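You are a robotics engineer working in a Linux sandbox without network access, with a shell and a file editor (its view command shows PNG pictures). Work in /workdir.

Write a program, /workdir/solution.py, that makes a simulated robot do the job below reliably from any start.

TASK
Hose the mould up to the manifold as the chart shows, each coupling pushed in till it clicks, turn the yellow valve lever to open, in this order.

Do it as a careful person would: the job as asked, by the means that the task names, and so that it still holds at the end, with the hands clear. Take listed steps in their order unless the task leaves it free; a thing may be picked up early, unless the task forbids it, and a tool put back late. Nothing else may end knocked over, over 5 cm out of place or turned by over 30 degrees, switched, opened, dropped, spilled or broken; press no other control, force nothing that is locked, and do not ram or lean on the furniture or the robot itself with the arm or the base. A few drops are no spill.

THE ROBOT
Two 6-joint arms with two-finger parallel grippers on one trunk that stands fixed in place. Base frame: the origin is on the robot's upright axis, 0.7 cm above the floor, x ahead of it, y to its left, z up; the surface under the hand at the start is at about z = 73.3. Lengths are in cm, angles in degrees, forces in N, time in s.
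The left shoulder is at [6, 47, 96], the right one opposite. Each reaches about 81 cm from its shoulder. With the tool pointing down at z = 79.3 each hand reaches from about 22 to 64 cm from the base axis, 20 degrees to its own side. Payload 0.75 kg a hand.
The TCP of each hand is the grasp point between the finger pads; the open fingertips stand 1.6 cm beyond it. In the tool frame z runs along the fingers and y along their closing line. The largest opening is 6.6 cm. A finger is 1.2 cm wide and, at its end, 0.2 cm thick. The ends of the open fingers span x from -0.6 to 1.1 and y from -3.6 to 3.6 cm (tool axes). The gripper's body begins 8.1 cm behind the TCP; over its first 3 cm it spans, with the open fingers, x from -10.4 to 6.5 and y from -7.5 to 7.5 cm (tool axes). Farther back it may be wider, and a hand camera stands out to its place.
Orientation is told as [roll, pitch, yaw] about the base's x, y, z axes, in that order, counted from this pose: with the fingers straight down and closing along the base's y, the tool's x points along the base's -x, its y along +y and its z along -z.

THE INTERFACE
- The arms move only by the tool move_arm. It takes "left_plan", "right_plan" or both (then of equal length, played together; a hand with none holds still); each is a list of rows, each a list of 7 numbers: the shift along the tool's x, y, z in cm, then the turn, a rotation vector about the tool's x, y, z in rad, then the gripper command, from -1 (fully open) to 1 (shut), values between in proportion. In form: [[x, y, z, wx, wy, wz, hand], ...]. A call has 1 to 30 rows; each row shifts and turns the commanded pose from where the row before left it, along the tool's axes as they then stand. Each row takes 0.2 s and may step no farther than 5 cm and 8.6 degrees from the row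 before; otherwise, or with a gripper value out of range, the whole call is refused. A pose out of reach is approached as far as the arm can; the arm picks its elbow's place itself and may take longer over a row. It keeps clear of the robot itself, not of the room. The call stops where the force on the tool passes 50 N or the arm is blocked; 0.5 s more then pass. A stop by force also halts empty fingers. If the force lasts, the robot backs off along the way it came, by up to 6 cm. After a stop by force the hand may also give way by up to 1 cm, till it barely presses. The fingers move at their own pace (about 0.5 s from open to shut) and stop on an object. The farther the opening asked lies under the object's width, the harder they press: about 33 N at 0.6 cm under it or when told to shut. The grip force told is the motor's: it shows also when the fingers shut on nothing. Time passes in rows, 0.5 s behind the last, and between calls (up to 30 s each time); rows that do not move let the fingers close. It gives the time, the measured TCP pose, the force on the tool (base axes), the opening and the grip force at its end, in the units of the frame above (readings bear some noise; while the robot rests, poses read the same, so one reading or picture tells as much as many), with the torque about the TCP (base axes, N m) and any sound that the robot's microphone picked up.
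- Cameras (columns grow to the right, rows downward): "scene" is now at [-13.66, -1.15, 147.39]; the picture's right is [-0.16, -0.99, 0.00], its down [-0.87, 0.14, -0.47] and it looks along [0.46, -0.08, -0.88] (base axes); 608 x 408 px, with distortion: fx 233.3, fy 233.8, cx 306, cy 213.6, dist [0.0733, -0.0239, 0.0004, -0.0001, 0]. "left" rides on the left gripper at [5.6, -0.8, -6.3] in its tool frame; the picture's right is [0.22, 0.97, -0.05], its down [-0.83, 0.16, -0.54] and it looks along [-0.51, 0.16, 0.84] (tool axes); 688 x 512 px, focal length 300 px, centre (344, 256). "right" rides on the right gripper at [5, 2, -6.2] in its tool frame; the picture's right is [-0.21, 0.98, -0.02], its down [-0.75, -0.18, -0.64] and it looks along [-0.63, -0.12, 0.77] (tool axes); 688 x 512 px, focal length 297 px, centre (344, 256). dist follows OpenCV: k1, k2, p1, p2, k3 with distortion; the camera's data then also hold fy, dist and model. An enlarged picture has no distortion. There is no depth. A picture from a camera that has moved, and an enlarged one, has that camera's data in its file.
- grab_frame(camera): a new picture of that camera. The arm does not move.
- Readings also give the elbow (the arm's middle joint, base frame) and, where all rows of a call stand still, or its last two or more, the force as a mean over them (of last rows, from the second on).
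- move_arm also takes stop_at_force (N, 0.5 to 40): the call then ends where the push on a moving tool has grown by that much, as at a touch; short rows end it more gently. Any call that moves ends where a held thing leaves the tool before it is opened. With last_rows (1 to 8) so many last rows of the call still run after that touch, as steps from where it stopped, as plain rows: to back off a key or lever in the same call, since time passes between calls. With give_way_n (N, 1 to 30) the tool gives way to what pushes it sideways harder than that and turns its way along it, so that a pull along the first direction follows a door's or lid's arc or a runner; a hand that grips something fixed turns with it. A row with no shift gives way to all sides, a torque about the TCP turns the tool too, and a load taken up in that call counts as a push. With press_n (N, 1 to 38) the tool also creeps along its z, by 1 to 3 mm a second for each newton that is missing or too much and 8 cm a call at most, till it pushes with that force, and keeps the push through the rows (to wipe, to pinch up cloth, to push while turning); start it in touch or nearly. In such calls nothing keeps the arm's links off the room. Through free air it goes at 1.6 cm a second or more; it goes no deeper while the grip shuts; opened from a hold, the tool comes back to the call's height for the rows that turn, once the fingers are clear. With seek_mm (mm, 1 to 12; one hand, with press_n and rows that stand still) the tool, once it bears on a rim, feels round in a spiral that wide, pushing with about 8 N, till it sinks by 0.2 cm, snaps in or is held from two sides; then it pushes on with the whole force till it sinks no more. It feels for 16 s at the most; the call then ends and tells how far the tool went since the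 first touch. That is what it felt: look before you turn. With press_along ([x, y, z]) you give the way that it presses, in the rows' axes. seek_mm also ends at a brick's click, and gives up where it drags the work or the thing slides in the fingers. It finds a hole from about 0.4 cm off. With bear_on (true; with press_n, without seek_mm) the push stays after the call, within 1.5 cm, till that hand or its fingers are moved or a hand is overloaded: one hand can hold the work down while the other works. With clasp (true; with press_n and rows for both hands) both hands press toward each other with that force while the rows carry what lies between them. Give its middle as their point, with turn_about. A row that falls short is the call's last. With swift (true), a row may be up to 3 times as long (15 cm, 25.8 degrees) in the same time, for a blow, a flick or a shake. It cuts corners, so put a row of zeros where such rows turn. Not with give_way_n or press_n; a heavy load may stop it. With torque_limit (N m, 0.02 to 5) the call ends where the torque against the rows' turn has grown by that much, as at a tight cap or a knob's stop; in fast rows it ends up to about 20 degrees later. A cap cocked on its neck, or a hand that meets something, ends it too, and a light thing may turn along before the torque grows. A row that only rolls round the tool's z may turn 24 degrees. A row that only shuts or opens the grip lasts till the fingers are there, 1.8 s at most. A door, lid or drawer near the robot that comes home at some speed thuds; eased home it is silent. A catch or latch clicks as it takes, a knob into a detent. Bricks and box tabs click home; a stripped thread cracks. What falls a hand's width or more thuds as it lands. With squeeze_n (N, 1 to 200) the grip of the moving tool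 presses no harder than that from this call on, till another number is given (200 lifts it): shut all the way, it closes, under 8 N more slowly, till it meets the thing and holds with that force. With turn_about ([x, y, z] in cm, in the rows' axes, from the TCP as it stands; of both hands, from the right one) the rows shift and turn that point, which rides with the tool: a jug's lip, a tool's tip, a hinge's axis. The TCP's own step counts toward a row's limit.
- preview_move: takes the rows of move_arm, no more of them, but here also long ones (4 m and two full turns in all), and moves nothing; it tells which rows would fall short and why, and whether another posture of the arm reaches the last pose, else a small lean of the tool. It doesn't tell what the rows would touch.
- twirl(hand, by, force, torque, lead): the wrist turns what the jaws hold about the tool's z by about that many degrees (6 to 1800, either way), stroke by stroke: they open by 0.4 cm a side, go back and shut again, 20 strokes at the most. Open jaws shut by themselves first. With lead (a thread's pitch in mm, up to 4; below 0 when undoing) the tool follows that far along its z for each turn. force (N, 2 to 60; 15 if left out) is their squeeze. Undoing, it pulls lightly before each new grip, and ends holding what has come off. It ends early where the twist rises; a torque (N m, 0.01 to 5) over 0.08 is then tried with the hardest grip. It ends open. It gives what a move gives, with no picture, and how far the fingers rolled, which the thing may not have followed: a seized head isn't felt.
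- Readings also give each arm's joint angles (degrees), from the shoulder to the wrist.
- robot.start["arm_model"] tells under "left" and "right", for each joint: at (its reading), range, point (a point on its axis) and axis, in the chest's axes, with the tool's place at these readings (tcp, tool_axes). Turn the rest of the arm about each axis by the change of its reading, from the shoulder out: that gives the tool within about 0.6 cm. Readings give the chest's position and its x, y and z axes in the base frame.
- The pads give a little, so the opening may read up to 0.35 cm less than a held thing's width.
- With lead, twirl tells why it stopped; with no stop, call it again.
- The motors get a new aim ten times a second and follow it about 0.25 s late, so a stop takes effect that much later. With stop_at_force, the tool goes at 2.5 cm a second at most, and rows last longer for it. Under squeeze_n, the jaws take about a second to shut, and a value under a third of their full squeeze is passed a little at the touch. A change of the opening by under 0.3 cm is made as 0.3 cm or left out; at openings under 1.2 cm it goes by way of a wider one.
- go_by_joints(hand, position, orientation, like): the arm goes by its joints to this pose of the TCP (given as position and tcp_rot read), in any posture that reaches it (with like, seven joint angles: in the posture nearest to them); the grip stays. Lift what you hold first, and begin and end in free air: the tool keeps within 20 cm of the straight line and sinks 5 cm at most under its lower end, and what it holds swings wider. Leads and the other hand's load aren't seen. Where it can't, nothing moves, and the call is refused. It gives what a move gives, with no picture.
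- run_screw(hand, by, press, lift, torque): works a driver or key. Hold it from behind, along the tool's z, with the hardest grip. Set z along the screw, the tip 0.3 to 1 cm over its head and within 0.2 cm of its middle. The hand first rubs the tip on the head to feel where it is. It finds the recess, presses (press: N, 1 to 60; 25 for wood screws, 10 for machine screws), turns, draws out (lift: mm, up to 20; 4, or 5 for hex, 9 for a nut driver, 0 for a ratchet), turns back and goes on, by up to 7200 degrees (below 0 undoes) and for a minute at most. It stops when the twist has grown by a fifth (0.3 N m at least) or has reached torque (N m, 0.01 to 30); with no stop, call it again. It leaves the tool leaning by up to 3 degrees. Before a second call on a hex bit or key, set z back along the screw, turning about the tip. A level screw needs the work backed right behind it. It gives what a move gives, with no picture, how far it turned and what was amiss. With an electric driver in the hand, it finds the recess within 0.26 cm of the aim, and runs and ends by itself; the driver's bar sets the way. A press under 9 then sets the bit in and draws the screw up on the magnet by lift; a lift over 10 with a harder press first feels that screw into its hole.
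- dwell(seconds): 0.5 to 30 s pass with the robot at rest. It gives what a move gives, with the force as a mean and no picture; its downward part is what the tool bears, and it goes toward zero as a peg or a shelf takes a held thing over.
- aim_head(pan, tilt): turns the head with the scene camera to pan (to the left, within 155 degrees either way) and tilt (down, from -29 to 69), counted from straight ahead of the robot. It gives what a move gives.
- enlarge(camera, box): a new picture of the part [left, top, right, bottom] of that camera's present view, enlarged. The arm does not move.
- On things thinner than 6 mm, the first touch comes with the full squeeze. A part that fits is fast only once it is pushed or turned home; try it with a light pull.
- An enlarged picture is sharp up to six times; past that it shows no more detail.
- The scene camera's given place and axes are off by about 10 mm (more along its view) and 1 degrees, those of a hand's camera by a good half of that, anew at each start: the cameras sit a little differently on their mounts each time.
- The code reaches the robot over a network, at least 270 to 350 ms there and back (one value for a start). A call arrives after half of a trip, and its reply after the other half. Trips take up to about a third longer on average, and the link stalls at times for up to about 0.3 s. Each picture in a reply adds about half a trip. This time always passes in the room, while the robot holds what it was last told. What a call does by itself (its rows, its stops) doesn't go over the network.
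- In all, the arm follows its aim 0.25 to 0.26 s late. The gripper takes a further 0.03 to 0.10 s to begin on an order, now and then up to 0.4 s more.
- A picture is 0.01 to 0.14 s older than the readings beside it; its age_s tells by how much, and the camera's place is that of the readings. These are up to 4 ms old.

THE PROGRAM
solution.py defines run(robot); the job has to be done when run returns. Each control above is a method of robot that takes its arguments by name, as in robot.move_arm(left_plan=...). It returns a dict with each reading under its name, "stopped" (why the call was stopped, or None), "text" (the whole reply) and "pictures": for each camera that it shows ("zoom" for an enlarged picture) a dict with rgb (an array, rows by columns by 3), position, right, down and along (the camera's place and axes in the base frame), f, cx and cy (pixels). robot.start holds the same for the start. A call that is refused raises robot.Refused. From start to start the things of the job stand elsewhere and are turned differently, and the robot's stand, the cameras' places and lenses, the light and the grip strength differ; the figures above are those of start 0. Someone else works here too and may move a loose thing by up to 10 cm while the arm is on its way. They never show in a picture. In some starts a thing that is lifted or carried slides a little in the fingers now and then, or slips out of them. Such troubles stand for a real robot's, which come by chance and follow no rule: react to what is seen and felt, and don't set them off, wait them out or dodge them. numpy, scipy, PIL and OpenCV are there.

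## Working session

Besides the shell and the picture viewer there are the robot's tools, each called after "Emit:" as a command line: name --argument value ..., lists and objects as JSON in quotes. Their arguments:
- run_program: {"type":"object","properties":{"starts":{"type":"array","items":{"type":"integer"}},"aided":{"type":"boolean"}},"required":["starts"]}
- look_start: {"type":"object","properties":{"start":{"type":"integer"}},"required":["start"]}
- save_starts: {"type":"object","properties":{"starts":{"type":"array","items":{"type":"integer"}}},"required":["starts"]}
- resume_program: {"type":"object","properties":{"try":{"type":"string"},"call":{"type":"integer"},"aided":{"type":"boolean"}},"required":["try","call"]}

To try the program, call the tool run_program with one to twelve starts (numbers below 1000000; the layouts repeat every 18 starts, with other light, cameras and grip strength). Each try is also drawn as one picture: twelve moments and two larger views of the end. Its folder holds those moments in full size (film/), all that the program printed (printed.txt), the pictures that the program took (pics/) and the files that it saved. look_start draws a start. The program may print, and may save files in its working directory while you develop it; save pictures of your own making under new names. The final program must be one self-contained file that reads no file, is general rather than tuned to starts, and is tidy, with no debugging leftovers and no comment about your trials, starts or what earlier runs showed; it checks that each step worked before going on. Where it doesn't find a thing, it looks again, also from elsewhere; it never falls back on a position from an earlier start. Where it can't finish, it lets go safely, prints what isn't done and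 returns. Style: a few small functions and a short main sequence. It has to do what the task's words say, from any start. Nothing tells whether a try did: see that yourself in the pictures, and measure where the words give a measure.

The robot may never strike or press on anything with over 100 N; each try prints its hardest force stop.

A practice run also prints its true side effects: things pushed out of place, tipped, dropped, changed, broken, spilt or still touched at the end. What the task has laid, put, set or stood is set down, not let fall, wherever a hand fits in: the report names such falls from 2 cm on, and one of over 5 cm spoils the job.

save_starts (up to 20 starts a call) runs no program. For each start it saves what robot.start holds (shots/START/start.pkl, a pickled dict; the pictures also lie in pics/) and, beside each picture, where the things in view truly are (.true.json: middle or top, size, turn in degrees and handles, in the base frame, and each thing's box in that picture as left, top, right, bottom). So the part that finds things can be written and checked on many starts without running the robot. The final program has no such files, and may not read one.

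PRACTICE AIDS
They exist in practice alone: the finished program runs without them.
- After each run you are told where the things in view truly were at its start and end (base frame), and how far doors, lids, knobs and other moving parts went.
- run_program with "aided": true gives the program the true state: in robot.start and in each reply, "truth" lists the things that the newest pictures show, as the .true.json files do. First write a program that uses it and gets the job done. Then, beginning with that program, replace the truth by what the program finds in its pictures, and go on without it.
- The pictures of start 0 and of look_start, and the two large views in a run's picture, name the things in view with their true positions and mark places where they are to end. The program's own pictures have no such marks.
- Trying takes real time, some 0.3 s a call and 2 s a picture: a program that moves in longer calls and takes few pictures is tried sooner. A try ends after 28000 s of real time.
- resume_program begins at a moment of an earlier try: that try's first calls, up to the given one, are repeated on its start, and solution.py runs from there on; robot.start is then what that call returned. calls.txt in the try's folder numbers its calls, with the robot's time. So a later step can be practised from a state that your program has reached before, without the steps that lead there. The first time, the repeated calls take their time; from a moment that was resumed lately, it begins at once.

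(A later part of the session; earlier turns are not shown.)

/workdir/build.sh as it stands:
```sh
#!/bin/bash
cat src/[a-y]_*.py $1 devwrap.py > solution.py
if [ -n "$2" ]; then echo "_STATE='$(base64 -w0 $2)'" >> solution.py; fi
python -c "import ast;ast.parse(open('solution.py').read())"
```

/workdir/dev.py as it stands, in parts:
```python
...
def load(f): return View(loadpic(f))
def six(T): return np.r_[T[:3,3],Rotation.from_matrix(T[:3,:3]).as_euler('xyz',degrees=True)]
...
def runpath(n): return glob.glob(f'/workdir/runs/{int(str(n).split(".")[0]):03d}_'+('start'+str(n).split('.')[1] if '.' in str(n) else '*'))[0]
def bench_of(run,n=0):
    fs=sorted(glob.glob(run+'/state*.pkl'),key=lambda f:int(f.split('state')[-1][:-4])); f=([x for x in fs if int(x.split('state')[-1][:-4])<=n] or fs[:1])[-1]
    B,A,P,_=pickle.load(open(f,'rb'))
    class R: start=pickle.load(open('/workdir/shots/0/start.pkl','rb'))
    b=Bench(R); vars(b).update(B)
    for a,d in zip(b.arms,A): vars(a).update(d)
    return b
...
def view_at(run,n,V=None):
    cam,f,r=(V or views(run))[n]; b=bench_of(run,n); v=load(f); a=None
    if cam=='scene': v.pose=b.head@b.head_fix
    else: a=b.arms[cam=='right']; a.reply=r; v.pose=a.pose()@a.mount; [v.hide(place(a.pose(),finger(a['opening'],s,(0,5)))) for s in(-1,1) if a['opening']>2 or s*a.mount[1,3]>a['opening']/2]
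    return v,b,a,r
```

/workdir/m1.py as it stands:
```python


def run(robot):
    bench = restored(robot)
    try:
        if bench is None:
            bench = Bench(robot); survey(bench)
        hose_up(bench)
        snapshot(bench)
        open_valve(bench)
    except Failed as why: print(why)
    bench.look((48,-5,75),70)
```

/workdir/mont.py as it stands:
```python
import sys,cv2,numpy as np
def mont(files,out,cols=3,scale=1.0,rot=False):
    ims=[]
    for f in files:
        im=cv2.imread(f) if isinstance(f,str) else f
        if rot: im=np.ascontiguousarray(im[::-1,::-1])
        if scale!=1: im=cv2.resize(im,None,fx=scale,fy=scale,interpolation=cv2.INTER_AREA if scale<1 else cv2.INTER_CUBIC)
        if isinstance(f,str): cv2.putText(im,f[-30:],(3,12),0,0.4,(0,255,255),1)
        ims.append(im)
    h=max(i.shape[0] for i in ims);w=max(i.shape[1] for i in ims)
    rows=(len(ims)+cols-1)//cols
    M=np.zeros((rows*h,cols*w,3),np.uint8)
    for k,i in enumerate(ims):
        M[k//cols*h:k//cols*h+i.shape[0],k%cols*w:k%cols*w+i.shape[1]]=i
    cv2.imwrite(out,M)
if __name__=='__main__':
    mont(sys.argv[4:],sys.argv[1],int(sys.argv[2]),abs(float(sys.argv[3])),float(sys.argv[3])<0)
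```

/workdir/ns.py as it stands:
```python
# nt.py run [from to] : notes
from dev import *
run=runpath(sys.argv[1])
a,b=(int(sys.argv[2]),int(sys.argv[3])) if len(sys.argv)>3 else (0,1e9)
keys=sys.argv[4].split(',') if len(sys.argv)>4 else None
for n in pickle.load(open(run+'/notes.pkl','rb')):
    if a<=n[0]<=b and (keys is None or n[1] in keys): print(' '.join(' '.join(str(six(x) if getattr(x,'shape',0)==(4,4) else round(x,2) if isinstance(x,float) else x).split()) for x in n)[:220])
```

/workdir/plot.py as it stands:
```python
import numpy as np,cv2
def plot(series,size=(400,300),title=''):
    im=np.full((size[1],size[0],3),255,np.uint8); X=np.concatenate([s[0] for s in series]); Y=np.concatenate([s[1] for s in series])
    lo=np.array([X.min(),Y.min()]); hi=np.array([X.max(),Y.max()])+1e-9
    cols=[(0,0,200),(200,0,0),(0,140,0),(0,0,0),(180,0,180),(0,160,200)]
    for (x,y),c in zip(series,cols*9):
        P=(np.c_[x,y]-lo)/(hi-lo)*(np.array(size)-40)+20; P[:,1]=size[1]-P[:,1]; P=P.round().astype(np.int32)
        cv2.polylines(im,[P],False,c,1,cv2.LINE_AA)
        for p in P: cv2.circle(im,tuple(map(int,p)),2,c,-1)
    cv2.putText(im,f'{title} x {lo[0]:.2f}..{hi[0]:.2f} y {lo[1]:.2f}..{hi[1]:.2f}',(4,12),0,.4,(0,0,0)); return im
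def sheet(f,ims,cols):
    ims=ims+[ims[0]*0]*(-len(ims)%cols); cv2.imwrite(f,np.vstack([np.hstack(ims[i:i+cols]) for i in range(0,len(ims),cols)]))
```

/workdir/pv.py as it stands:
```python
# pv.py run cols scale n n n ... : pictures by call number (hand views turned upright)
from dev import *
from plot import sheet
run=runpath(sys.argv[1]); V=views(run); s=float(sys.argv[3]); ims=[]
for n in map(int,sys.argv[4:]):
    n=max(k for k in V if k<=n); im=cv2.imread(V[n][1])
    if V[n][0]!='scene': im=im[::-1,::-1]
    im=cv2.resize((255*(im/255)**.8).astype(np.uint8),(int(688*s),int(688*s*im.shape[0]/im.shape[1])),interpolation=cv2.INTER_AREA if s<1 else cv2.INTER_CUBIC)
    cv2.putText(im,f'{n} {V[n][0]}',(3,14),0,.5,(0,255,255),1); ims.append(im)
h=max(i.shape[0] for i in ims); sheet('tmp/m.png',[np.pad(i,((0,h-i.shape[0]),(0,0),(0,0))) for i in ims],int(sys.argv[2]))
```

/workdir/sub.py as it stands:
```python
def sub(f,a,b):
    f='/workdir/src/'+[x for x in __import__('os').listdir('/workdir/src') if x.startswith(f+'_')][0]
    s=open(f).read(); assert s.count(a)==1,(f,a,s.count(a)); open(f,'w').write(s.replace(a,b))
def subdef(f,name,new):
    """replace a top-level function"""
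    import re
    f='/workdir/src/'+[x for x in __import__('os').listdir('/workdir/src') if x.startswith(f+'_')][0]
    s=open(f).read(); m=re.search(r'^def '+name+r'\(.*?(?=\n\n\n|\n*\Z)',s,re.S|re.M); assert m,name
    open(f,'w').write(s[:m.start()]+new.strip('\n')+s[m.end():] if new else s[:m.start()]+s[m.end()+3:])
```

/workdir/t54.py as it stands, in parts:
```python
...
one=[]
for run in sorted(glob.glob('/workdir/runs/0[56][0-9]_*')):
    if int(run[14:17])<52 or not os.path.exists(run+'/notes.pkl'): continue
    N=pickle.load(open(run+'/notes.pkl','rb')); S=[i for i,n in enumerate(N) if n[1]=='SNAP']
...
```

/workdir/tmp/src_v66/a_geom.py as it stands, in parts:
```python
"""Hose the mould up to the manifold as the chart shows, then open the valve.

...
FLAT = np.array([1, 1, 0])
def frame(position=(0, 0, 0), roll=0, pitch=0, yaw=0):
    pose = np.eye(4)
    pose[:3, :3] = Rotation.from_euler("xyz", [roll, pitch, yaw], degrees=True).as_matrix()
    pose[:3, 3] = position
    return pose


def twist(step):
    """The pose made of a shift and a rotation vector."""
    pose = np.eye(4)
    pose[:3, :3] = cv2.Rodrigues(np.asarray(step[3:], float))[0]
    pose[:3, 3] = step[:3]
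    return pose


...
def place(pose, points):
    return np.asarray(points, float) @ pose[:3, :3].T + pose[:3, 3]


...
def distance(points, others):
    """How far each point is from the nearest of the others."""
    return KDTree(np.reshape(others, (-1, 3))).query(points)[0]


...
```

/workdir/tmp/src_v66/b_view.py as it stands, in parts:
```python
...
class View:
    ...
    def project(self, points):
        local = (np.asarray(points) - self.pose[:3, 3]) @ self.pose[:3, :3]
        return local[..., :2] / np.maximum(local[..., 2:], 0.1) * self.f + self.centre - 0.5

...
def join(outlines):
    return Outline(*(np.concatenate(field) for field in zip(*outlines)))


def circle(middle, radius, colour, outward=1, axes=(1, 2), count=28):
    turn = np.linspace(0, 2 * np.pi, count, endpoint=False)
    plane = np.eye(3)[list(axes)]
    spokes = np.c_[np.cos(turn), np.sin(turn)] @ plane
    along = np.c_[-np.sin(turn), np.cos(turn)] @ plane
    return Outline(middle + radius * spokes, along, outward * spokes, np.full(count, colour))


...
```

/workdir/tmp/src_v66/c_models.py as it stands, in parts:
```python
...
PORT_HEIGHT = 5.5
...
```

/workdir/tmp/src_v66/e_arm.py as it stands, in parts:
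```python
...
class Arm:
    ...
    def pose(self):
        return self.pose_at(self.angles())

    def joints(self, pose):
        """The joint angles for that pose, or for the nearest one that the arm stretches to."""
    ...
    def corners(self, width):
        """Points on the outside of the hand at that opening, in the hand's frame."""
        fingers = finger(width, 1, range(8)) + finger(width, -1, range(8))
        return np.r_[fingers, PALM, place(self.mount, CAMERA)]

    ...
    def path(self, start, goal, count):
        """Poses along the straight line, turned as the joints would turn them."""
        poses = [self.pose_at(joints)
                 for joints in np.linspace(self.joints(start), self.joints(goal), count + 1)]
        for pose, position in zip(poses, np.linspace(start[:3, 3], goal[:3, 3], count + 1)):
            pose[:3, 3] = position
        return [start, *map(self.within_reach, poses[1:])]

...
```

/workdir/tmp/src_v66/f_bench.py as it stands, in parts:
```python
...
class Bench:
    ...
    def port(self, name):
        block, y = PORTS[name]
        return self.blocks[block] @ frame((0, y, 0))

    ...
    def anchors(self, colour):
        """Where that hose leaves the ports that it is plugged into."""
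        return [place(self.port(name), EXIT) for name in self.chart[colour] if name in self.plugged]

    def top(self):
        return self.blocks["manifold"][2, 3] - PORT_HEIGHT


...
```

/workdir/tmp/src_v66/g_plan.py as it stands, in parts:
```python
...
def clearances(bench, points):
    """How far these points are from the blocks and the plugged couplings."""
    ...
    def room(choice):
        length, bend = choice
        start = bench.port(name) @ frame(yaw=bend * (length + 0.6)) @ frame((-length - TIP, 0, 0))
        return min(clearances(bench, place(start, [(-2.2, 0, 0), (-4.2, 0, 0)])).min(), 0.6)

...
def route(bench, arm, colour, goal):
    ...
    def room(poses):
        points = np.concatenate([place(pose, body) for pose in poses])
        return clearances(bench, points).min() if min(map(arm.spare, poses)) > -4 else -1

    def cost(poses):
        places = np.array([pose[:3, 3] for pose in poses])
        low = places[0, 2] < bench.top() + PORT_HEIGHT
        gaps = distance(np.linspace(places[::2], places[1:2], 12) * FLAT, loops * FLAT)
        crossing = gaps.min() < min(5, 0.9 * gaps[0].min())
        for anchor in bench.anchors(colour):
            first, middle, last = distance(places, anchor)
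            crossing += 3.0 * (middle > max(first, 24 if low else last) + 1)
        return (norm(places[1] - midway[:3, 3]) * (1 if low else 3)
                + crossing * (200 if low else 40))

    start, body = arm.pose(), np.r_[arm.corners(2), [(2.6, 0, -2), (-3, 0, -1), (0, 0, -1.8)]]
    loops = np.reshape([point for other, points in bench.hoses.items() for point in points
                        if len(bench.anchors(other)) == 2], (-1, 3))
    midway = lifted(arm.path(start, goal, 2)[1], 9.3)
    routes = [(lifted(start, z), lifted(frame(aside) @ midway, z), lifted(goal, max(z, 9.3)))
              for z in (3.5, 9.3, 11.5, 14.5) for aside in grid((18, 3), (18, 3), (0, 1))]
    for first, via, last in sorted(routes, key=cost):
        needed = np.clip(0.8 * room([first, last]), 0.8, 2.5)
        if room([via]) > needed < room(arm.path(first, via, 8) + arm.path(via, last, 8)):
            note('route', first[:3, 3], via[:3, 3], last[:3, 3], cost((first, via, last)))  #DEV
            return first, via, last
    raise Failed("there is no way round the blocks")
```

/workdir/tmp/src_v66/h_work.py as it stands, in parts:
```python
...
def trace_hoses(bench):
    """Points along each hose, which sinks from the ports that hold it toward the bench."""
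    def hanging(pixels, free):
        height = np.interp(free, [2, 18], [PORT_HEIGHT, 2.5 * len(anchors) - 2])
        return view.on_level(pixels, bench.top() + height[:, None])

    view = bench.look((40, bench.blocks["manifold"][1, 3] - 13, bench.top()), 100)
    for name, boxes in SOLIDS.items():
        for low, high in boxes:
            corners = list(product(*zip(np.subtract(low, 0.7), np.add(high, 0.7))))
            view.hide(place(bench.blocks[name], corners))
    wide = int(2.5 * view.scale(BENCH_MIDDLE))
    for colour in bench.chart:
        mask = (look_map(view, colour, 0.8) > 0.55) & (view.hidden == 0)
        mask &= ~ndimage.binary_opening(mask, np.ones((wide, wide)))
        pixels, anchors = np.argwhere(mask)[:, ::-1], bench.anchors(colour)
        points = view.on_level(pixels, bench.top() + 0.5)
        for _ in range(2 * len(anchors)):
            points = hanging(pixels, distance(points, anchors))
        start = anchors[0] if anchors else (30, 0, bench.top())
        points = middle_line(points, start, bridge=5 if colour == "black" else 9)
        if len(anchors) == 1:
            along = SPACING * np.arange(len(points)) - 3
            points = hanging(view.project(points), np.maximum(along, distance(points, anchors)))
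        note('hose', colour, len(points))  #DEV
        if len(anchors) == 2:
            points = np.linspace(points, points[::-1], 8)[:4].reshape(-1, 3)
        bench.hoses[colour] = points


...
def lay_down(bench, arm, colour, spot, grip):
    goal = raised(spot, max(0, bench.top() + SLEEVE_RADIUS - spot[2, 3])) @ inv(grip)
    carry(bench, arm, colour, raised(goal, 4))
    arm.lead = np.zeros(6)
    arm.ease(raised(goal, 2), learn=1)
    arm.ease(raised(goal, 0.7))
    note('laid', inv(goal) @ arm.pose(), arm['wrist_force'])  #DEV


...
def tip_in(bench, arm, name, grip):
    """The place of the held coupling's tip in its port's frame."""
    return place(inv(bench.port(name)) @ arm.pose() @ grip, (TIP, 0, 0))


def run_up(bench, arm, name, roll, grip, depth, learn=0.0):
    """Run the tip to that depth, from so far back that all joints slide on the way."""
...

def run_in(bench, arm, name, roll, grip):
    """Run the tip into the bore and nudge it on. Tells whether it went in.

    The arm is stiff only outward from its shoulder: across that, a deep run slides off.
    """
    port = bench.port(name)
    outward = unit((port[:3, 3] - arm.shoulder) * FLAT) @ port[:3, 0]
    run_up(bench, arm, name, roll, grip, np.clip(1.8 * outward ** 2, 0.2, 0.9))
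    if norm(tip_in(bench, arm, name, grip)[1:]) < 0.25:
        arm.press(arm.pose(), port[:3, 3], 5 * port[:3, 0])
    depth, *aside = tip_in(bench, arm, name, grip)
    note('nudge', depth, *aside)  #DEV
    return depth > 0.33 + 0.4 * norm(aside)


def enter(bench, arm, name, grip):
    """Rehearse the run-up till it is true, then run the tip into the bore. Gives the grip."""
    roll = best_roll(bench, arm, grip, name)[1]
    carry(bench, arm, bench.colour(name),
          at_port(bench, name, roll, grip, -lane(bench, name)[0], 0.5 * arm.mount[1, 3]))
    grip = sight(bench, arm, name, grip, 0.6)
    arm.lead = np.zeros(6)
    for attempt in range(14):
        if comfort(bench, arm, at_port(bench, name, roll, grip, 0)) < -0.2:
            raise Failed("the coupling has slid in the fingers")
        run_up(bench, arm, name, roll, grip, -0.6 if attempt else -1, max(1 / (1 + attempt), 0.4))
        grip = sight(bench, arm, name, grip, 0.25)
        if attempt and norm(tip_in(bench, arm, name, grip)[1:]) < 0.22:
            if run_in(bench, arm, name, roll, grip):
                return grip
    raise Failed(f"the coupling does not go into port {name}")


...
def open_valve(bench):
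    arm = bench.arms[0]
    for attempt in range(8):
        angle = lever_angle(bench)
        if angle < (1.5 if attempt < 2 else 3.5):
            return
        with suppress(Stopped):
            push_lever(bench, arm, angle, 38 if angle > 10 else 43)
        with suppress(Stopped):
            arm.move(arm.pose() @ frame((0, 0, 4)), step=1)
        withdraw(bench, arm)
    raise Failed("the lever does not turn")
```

```bash
cd /workdir && rm -f tmp/m.png; python ns.py 66.286 113 135 PLAN,SHIFT,route,down,opening,laid,STOP | cut -c1-230; python ns.py 66.283 167 192 PLAN,route,down,opening,STOP,run | cut -c1-200;  python t51.py 66.286:80:120 66.283:160:195 66.274:125:150 66.274:195:215 66.274:330:360
```

```text
117 PLAN red RETURN left -2.27 [-0.4 0. -0.85 0. 22. 0. ] (False, np.False_, np.True_, np.float64(29.69450754910967))
117 SHIFT red RETURN right [-0.4 0. -1.05 16. 4. 0. ] [ 44.7 -21.78 75.23 0.04 4.16 12.99] [33. 1.5 75.74 0. 0. 20. ]
125 down [ 44.39 -21.56 75.6 0.1 1.04 14.17] [ 0.07 0.17 0.08 0. -0.01 -0. ] [1.1, 3.5, 7.5]
126 opening 1.64
126 route [ 44.59 -20.92 89.34] [50.9 -9.51 89.34] [33.2 1.89 89.34] 39.23
127 STOP ['stopped in row 16 (right hand): the force on the tool passed its limit at 50 N (the readings are from after the stop); the commanded pose is now the measured one']
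129 STOP ['stopped in row 7 (right hand): the force on the tool passed its limit at 50 N (the readings are from after the stop); the commanded pose is now the measured one']
131 STOP ['stopped in row 8 (right hand): the force on the tool passed its limit at 50 N (the readings are from after the stop); the commanded pose is now the measured one']
133 STOP ['stopped in row 6 (right hand): the force on the tool passed its limit at 50 N (the readings are from after the stop); the commanded pose is now the measured one']
134 STOP ['stopped in row 8 (right hand): the force on the tool passed its limit at 50 N (the readings are from after the stop); the commanded pose is now the measured one']
174 PLAN blue FLOW right 0.39 [-0.4 0. -0.85 0. 4. 0. ] (False, np.False_, np.False_, np.float64(42.47223196647375))
182 down [ 31.48 -45.84 74.81 -0.11 1.6 7.13] [-0.03 -0.04 0.02 -0.01 -0.01 -0. ] [3.3, -0.5, 5.9]
183 opening 1.65
183 route [ 31.79 -45.8 77.75] [ 18.42 -33.88 77.75] [41.05 -3.96 83.55] 20.94
184 STOP ['stopped in row 27 (right hand): the force on the tool passed its limit at 50 N (the readings are from after the stop); the commanded pose is now the measured one']
185 route [ 38.78 -13.69 88.75] [ 50.4 -32.94 88.75] [ 32.02 -46.18 88.75] 48.47
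```

View /workdir/tmp/m.png

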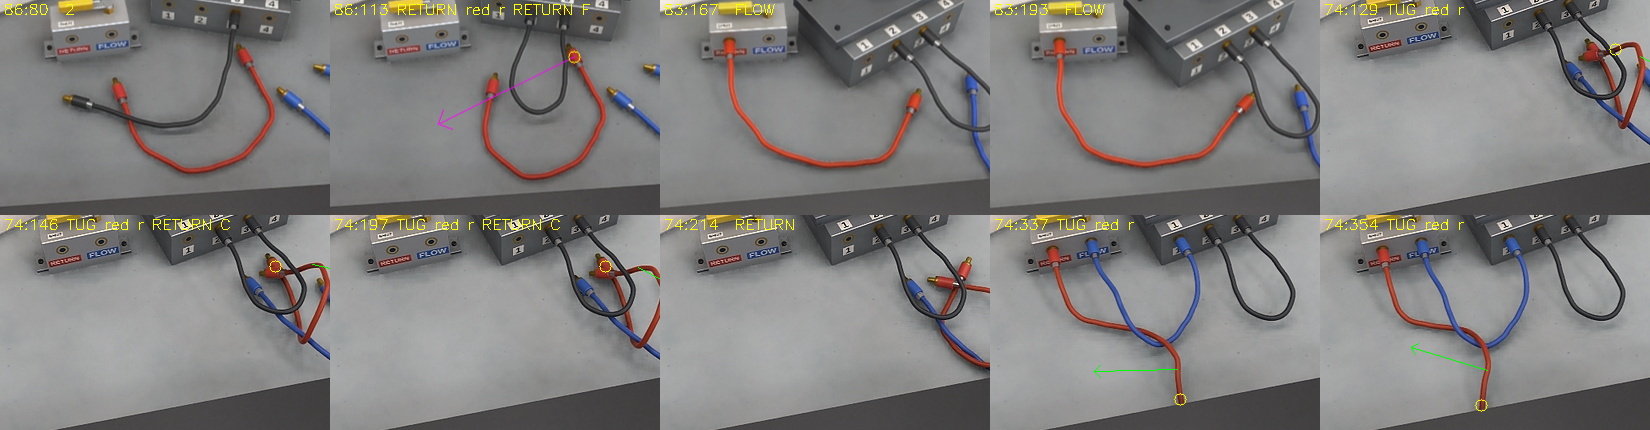

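```bash
cd /workdir && rm -f tmp/m.png; python pv.py 66.286 3 0.5 119 121 123 && python - <<'E'
import cv2,numpy as np
a=cv2.imread('tmp/m.png'); f=cv2.imread('runs/066_start286/film.png')[600:]; g=cv2.imread('runs/058_start211/film.png')[600:]
import glob
z=[cv2.imread(sorted(glob.glob(r+'/pics/*.png'))[-1]) for r in('runs/066_start286','runs/058_start211')]
rows=[np.hstack([cv2.resize(p,(516,346)),cv2.resize(q[:,690:1230],(516,346))]) for p,q in zip(z,(f,g))]
cv2.imwrite('tmp/m.png',np.vstack([a[:,:1032],*rows]))
E
```

```text
(no output)
```

View /workdir/tmp/m.png

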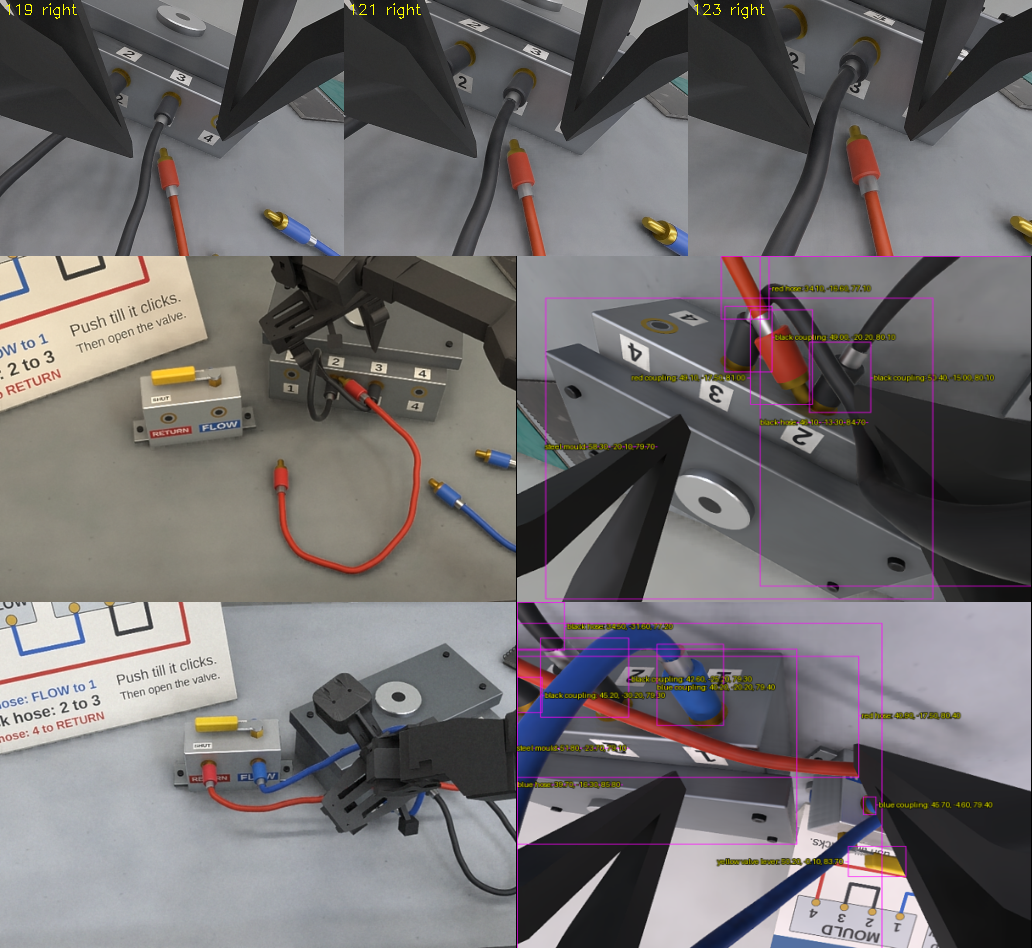

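```bash
cd /workdir && rm -f tmp/m.png; cat > t56.py <<'E'
# t56.py: how well do traces of two-ended hoses reach both anchors
from dev import *
from plot import sheet
R=[]
for run in sorted(glob.glob('/workdir/runs/0[56][0-9]_*')):
    if int(run[14:17])<56 or not os.path.exists(run+'/notes.pkl'): continue
    N=pickle.load(open(run+'/notes.pkl','rb')); S=[i for i,n in enumerate(N) if n[1]=='SNAP']
    for a,c in zip(S,S[1:]+[len(N)]):
        G={n[1]:n for n in N[a:c]}
        if 'hose' not in G: continue
        v,b,_,r=view_at(run,G['hose'][0]); b.look=lambda *a:v
        if len(b.plugged)<2: continue
        if c==len(N): trace_hoses(b)
        else: b.hoses=bench_of(run,N[c][0]).hoses
        for col in b.chart:
            if len(b.anchors(col))==2:
                legs=[place(b.port(p),(-x,0,0)) for p in b.chart[col] for x in(5,8)]
                R.append((distance(np.array(legs)*FLAT,b.hoses[col]*FLAT).max(),run,N[a][0],col,v,b))
R.sort(key=lambda r:-r[0]); print(len(R),np.percentile([r[0] for r in R],[50,80,90,95,99]))
ims=[]; seen=set()
for d,run,n,col,v,b in R:
    if (run,col) in seen: continue
    seen.add((run,col)); im=np.clip(v.rgb[...,::-1],0,255).astype(np.uint8).copy()
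    for p in v.project(b.hoses[col][:len(b.hoses[col])//4]): cv2.circle(im,tuple(int(x) for x in p),1,(0,255,0),-1)
    im=cv2.getRectSubPix(im,(260,190),tuple(map(float,v.project(np.array([42,b.blocks['manifold'][1,3]-15,b.top()])))))
    cv2.putText(im,f'{run[15:17]}.{run[23:]}:{n} {col} {d:.1f}',(3,14),0,.5,(0,255,255),1); ims.append(im)
    if len(ims)==10: break
sheet('tmp/m.png',ims,5)
E
python t56.py
```

```text
576 [ 1.7   2.27  2.9   3.91 26.89]
```

View /workdir/tmp/m.png

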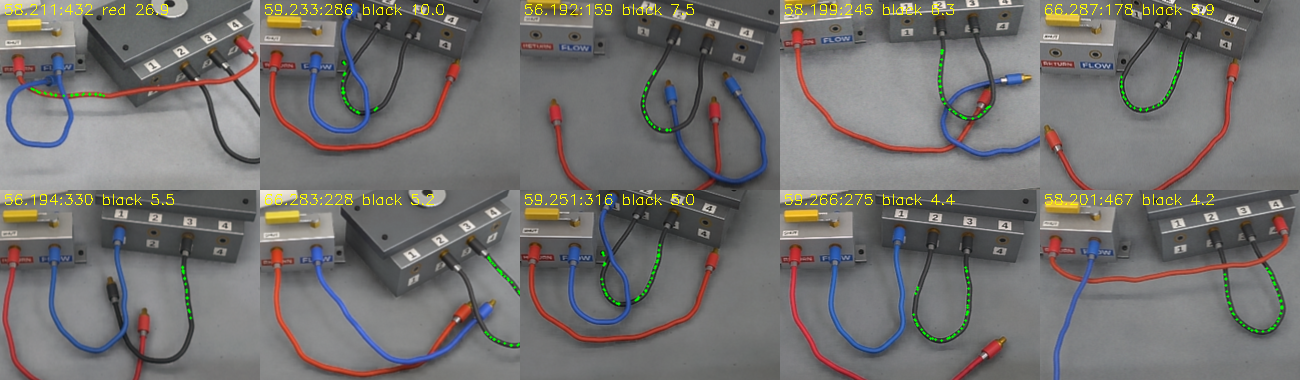

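```bash
cd /workdir && cat > tmp/ed.py <<'E'
from sub import *
sub('h','''        if len(anchors) == 2:
            points = np.linspace(''','''        if len(anchors) == 2:
            points = np.r_[np.linspace(anchors[0], points[0], 8), points,
                           np.linspace(points[-1], anchors[1], 8)]
            points = np.linspace(''')
E
PYTHONPATH=. python tmp/ed.py; rm -f tmp/m.png; cat > t57.py <<'E'
from dev import *
np.set_printoptions(precision=1)
run=runpath('66.283'); L={l[3]['n']:l for l in pickle.load(open(run+'/log.pkl','rb'))}; b=bench_of(run,167); a=b.arms[1]
a.reply=L[183][3]; T=a.pose()
for i,r in enumerate(L[184][2]['right_plan']):
    T=T@twist(np.array(r[:6])*np.tile([-1,1,-1],2))
    if i%3==0 or i>21: P=place(T,a.corners(2)); c=clearances(b,P); print(i+1,six(T),round(c.min(),1),a.corners(2)[c.argmin()],np.degrees(a.joints(T)).round())
for n in(184,185): a.reply=L[n][3]; print(six(a.pose()),a['wrist_force'],a['joint angles'])
print(b.blocks['mould'][:3,3],L[184][3]['text'][-300:])
E
python t57.py; python t52.py 66.286:113 66.274:129 66.274:337 66.284:189
```

```text
1 [ 31.8 -45.9  77.7  -0.   -2.6   7.2] 10.2 [2.8 7.5 8.1] [  2.  22. 131.   0.  24.  -5.]
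4 [ 27.5 -42.5  77.9   0.4  -2.5   6.1] 10.4 [10.4  2.2  9.6] [ 12.  17. 139.   1.  21.   5.]
7 [ 26.9 -38.8  77.9   1.   -2.5   5. ] 8.9 [10.4  2.2  9.6] [ 21.  17. 138.   1.  22.  15.]
10 [ 26.6 -35.1  78.    1.6  -2.3   4. ] 8.3 [10.4  2.2  9.6] [ 30.  19. 136.   1.  23.  24.]
13 [ 27.9 -30.3  78.6   1.7  -2.4   3.2] 8.0 [1.8 3.4 3.6] [ 37.  22. 128.   0.  28.  34.]
16 [ 30.  -24.9  79.6   1.5  -2.7   2.4] 6.0 [ 1.1 -2.5  1.6] [ 43.  26. 117.  -1.  34.  42.]
19 [ 32.1 -19.4  80.5   1.3  -3.1   1.5] 6.2 [1.5 2.9 2.6] [ 47.  32. 104.  -2.  41.  47.]
22 [ 34.2 -14.   81.5   1.1  -3.6   0.3] 4.4 [ 1.1 -2.5  1.6] [50. 38. 91. -3. 48. 52.]
23 [ 34.8 -12.2  81.8   1.1  -3.8  -0.1] 4.4 [ 1.1 -2.5  1.6] [51. 40. 86. -3. 51. 53.]
24 [ 35.5 -10.4  82.2   1.1  -4.   -0.5] 4.4 [ 1.8 -3.4  3.6] [52. 43. 80. -3. 54. 54.]
25 [36.2 -8.6 82.5  1.  -4.2 -1. ] 4.4 [ 1.8 -3.4  3.6] [53. 45. 75. -3. 57. 56.]
26 [36.9 -6.7 82.8  1.  -4.4 -1.5] 5.3 [ 1.8 -3.4  3.6] [54. 48. 69. -3. 60. 57.]
27 [37.6 -4.9 83.1  1.1 -4.5 -2. ] 5.8 [ 0.4  1.6 -0.4] [54. 51. 62. -4. 63. 58.]
28 [38.3 -3.1 83.5  1.1 -4.7 -2.5] 4.2 [ 0.1  1.2 -1.4] [55. 55. 55. -4. 67. 59.]
29 [38.3 -3.1 82.   1.1 -4.7 -2.4] 3.6 [ 0.4  1.6 -0.4] [55. 56. 56. -4. 65. 59.]
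30 [38.2 -3.1 80.5  1.1 -4.7 -2.3] 3.0 [0.8 2.1 0.6] [55. 57. 56. -4. 63. 59.]
[ 38.8 -13.6  79.4  -6.6   1.1  -6.4] [10.7, 12.2, -5.1] [47.6, 39.3, 0.0, 83.6, -5.5, 61.2, 61.2]
[ 38.8 -13.7  79.4  -6.6   1.1  -6.5] [10.7, 12.2, -5.3] [47.5, 39.2, 0.0, 83.9, -5.5, 61.1, 61.2]
[ 44.5 -27.   79.7] ]
chest axes: [[1.0, 0.0001, 0.0], [-0.0001, 1.0, 0.0], [0.0, 0.0, 1.0]]
head pan, tilt: [-4.1, 52.0]
stops so far: 1, the hardest at 50 N
stopped in row 27 (right hand): the force on the tool passed its limit at 50 N (the readings are from after the stop); the commanded pose is now the measured one
```

View /workdir/tmp/m.png

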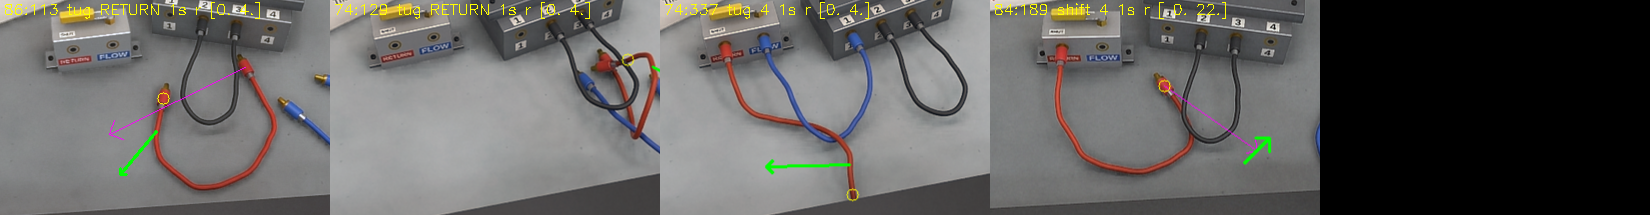

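```bash
cd /workdir && cat > t58.py <<'E'
from dev import *
R=[]
for run in sorted(glob.glob('/workdir/runs/0[56][0-9]_*')):
    if int(run[14:17])<56 or not os.path.exists(run+'/notes.pkl'): continue
    N=pickle.load(open(run+'/notes.pkl','rb')); S=[i for i,n in enumerate(N) if n[1]=='SNAP']; L={l[3]['n']:l for l in pickle.load(open(run+'/log.pkl','rb'))}
    for a,c in zip(S,S[1:]):
        for n in N[a:c]:
            if n[1]!='route': continue
            b=bench_of(run,N[a][0]); H=bench_of(run,N[c][0]).hoses; loops=[H[k] for k in H if len(b.anchors(k))==2]
            if not loops or n[2][2]>b.top()+5: continue
            k,rows=next(iter(L[n[0]+1][2].items())); arm=b.arms[k[0]=='r']; arm.reply=L[n[0]][3]; T=arm.pose(); P=[]
            for r in rows[:-6]:
                T=T@twist(np.array(r[:6])*np.tile([-1,1,-1],2))
                if T[2,3]>b.top()+6: break
                P.append(T[:3,3])
            g=distance(np.array(P)*FLAT,np.concatenate(loops)*FLAT)
            R.append((round(g.min(),1),round(g[0],1),f'L{int(run[23:])%18} {run[15:17]}.{run[23:]}:{n[0]} x{n[3][0]:.0f}'))
print(len(R)); print('; '.join(f'{a} ({b}) {c}' for a,b,c in sorted(R) if a<3.6))
E
python t58.py
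```

```text
66
0.1 (14.9) L16 59.250:220 x21; 0.5 (8.6) L13 66.283:183 x18; 0.5 (11.9) L16 59.250:183 x20; 1.1 (8.7) L13 59.229:186 x19; 1.3 (1.3) L13 59.229:295 x31; 1.3 (9.9) L16 59.232:160 x21; 1.5 (5.1) L3 59.237:227 x21; 1.7 (9.1) L13 58.211:185 x18; 1.8 (9.3) L16 62.124:181 x21; 1.8 (9.5) L16 58.214:247 x20; 1.8 (9.6) L13 59.247:187 x19; 1.9 (7.3) L14 65.122:317 x18; 1.9 (9.8) L16 62.124:227 x21; 2.0 (4.3) L4 66.274:268 x21; 2.1 (5.3) L3 66.273:223 x21; 2.3 (5.6) L3 56.183:219 x21; 2.9 (3.7) L14 57.194:466 x24; 2.9 (5.2) L3 59.219:223 x21; 3.0 (3.3) L3 59.219:295 x32; 3.2 (5.4) L3 58.201:220 x21; 3.4 (9.9) L16 56.196:177 x21
```

```bash
cd /workdir && cat > tmp/ed.py <<'E'
from sub import *
sub('g','''        low = places[0, 2] < bench.top() + PORT_HEIGHT
''','''        low = places[0, 2] < bench.top() + 8
''')
sub('g','''    def cost(poses):
''','''    def hooks(poses):
        gaps = distance([pose[:3, 3] for pose in poses], loops)
        return gaps.min() < min(2.5, 0.9 * gaps[0])

    def cost(poses):
''')
sub('g','''(3.5, 9.3, 11.5, 14.5)''','''(3.5, 6.5, 9.3, 11.5, 14.5)''')
sub('g','''        if room([via]) > needed < room(arm.path(first, via, 8) + arm.path(via, last, 8)):
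''','''        if room([via]) <= needed:
            continue
        path = arm.path(first, via, 10) + arm.path(via, last, 10)
        if room(path) > needed and not hooks(path):
''')
E
PYTHONPATH=. python tmp/ed.py; ./build.sh m1.py; python ns.py 66.274 609 680 lever,turn | awk '{printf "%s %s %s %s | ", $1,$2,$3,$4} END{print ""}' | cut -c1-1400;  python ns.py 66.274 660 680 turn | tail -3; python ns.py 66.282 301 396 run,nudge | cut -c1-100 | head -24; python ns.py 66.284 189 209 SHIFT,down | cut -c1-180
```

```text
610 lever 0.99 87.0 | 614 turn 99.39 0 | 615 turn 94.09 0 | 616 turn 94.08 0 | 617 turn 93.78 3.49 | 618 turn 93.59 6.69 | 619 turn 93.54 10.01 | 620 turn 93.33 13.45 | 621 turn 92.48 16.74 | 622 turn 92.22 19.39 | 623 turn 91.34 22.63 | 624 turn 90.54 25.26 | 625 turn 87.21 27.96 | 626 turn 83.19 28.12 | 627 turn 79.12 27.6 | 628 turn 72.87 27.03 | 629 turn 52.84 24.28 | 636 lever 0.98 55.0 | 640 turn 67.34 0 | 641 turn 62.0 0 | 642 turn 59.04 0 | 643 turn 56.47 0.54 | 644 turn 53.86 1.47 | 645 turn 51.07 2.36 | 646 turn 47.87 3.07 | 647 turn 44.05 3.37 | 648 turn 40.7 3.05 | 649 turn 36.54 3.2 | 650 turn 33.24 2.54 | 651 turn 30.29 2.74 | 652 turn 26.49 3.29 | 653 turn 24.71 2.99 | 654 turn 23.57 4.71 | 655 turn 21.64 7.07 | 656 turn 19.54 8.64 | 657 turn 17.18 10.04 | 658 turn 14.88 11.18 | 659 turn 12.45 12.38 | 660 turn 10.14 13.06 | 661 turn 10.03 13.0 | 662 turn 9.78 14.35 | 669 lever 0.85 2.0 | 
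660 turn 10.14 13.06 6.52 -1.43 [-24.4, 31.1, 2.8]
661 turn 10.03 13.0 6.53 -1.43 [-16.5, 26.4, 3.8]
662 turn 9.78 14.35 6.52 -1.43 [-22.6, 30.7, 2.3]
318 run -1 [-1.56 -0.18 -0.57 -0.34 0.43 0.19] [-7.2, -3.6, 1.0]
321 run -0.6 [-0.63 -0.14 0.08 -0.04 -0.26 -0.03] [-8.1, -4.5, 1.4]
324 run 0.75 [ 0.09 0.29 -0.04 -0.32 0.34 0.24] [-12.5, -3.5, 3.2]
324 nudge 0.09 0.29 -0.04
326 run -0.6 [-0.67 0.18 -0.02 -0.03 0.05 0.02] [-8.0, -3.5, 1.3]
329 run 0.75 [ 0.09 0.19 -0.02 -0.23 0.19 0.61] [-11.5, -3.4, 2.9]
330 nudge 0.09 0.18 -0.01
332 run -0.6 [-0.59 -0.1 0.05 -0.03 -0.1 -0.04] [-7.4, -4.1, 1.3]
335 run 0.75 [ 0.09 0.34 -0.08 -0.23 0.44 0.56] [-12.0, -4.3, 3.1]
335 nudge 0.09 0.34 -0.08
337 run -0.6 [-0.61 0.08 0. 0.07 -0.04 -0.17] [-7.8, -4.0, 1.2]
340 run 0.75 [ 0.08 0.19 -0.29 -0.3 0.67 -0.21] [-14.5, -4.7, 5.4]
340 nudge 0.08 0.19 -0.29
342 run -0.6 [-0.41 -0.17 -0.03 -0.01 0.08 -0.04] [-8.1, -5.1, 2.1]
345 run 0.76 [ 0.1 0.32 -0.14 -0.33 0.42 0.55] [-12.2, -4.1, 3.0]
345 nudge 0.1 0.32 -0.14
347 run -0.6 [-0.62 0.14 0. -0.03 0.24 0.02] [-8.2, -4.8, 1.1]
350 run 0.76 [ 0.06 0.31 -0.11 -0.31 0.34 0.56] [-13.0, -3.5, 2.9]
350 nudge 0.06 0.31 -0.11
352 run -0.6 [-0.67 0.1 0.01 -0.11 0.06 0.01] [-8.8, -4.0, 2.4]
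355 run 0.76 [ 0.12 0.33 -0.14 -0.31 0.52 0.55] [-12.0, -3.0, 2.7]
355 nudge 0.12 0.33 -0.14
357 run -0.6 [-0.57 0.06 0.02 -0. -0.06 0.01] [-6.2, -3.0, 1.9]
360 run 0.76 [ 0.09 0.32 -0.14 -0.3 0.28 0.77] [-13.3, -3.9, 3.6]
193 SHIFT red 4 right [-0.4 0. -0.85 0. 22. 0. ] [41.82 -6.88 74.44 0.09 3.27 27.07] [ 28.5 -19.5 75.11 0. 0. -50. ]
201 down [42.14 -6.92 74.82 -0.06 1.78 22.59] [ 1.24 -0.95 0.68 -0.01 -0.02 -0.01] [-8.9, -14.4, 19.2]
203 down [42.14 -6.92 74.82 -0.06 1.78 22.59] [-0.5 0.83 0.02 0. 0.01 0.01] [-11.0, -12.8, 14.2]
205 down [42.14 -6.92 74.82 -0.06 1.78 22.59] [-0.31 0.14 -0.04 0. 0.01 0. ] [-10.2, -12.2, 12.0]
```

```bash
cd /workdir && cat > t59.py <<'E'
from dev import *
from collections import Counter
C=Counter()
for run in sorted(glob.glob('/workdir/runs/0[56][0-9]_*')):
    if int(run[14:17])<53 or not os.path.exists(run+'/notes.pkl'): continue
    N=pickle.load(open(run+'/notes.pkl','rb')); S=[i for i,n in enumerate(N) if n[1]=='SNAP']
    for a,c in zip(S,S[1:]):
        G={n[1]:n for n in N[a:c]}; R=[n for n in N[a:c] if n[1]=='run']
        P=[(p[3][:3,3],q[3][:3,3]) for p,q in zip(R,R[1:]) if q[2]>0]
        if P: C[len(P)]+=1
        if len(P)>2: print(f"L{int(run[23:])%18} {run[15:17]}.{run[23:]}:{N[a][0]} {G['PLAN'][3]} {G['PLAN'][4][0]}",' '.join(f'{p[1]*10:.0f},{p[2]*10:.0f}>{q[1]*10:.0f},{q[2]*10:.0f}' for p,q in P[-7:]))
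print(sorted(C.items()))
E
python t59.py
```

```text
L7 53.79:193 FLOW r 0,-1>2,-2 0,-1>2,-2 -0,0>5,-2 2,1>0,-1
L12 53.84:293 4 r -0,1>3,-1 2,1>3,0 1,1>-0,-1
L13 53.85:138 RETURN r -1,1>2,-2 -0,-0>2,-2 0,-1>1,-2 1,-1>1,-2
L1 56.181:254 FLOW l 0,0>-2,-2 0,-0>-1,-3 -1,-0>-2,-3 -1,-1>-0,-2
L3 56.183:226 FLOW l -1,-1>-4,-3 -0,1>-2,-4 -0,-2>0,-2
L12 56.192:309 4 r -1,0>4,-2 -0,-0>3,-2 2,1>3,-2 0,1>-0,-1
L1 58.199:123 2 r -0,-1>2,-3 2,-0>2,-5 1,-1>7,-5 1,-0>2,-3 1,-2>2,-3
L2 58.200:167 FLOW r 1,0>2,-3 1,-0>5,-2 1,-0>0,-2
L3 58.201:227 FLOW l -0,-0>-4,-2 1,-0>-4,-3 1,0>0,-1
L4 58.202:115 RETURN r 1,-1>4,-4 -0,-1>9,-2 0,-0>3,-3
L16 58.214:142 RETURN r 1,1>2,-1 0,-1>3,-3 1,-1>3,-2 1,-0>2,-1
L0 59.216:213 FLOW l 1,-0>-5,-2 -1,1>-2,-2 -1,-1>0,-1
L12 62.120:302 4 r 1,0>4,-1 2,0>2,-2 -0,0>4,-1 1,0>-0,-1
L12 66.282:301 4 r 1,0>3,-1 1,0>3,-1 -0,-0>4,-2 0,0>4,-2 1,-0>4,-2 1,-1>3,-2 1,1>-0,-1
[(1, 358), (2, 23), (3, 6), (4, 6), (5, 1), (13, 1)]
```

```bash
cd /workdir && cat > tmp/ed.py <<'E'
from sub import *
sub('h','''def run_in(bench, arm, name, roll, grip):
    """Run the tip into the bore and nudge it on. Tells whether it went in.
''','''def run_in(bench, arm, name, roll, grip, drift):
    """Run the tip into the bore, aiming against its drift, and nudge it. Tells if it went in.
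''')
sub('h','''    run_up(bench, arm, name, roll, grip, np.clip(1.8 * outward ** 2, 0.2, 0.9))
''','''    drifted = grip @ frame(place(frame(roll=-roll), drift))
    run_up(bench, arm, name, roll, drifted, np.clip(1.8 * outward ** 2, 0.2, 0.9))
''')
sub('h','''    arm.lead = np.zeros(6)
    for attempt in range(14):
''','''    arm.lead, drift = np.zeros(6), np.zeros(3)
    for attempt in range(14):
''')
sub('h','''            if run_in(bench, arm, name, roll, grip):
                return grip
''','''            if run_in(bench, arm, name, roll, grip, drift):
                return grip
            drift = np.clip(tip_in(bench, arm, name, grip) * (0, 0.4, 0.3), -0.14, 0.14)
''')
sub('h','(1.5 if attempt < 2 else 3.5)','(1.5 if attempt < 4 else 3.5)')
E
PYTHONPATH=. python tmp/ed.py; ./build.sh m1.py; rm -rf tmp/src_v67; cp -r src tmp/src_v67
```

```text
(no output)
```

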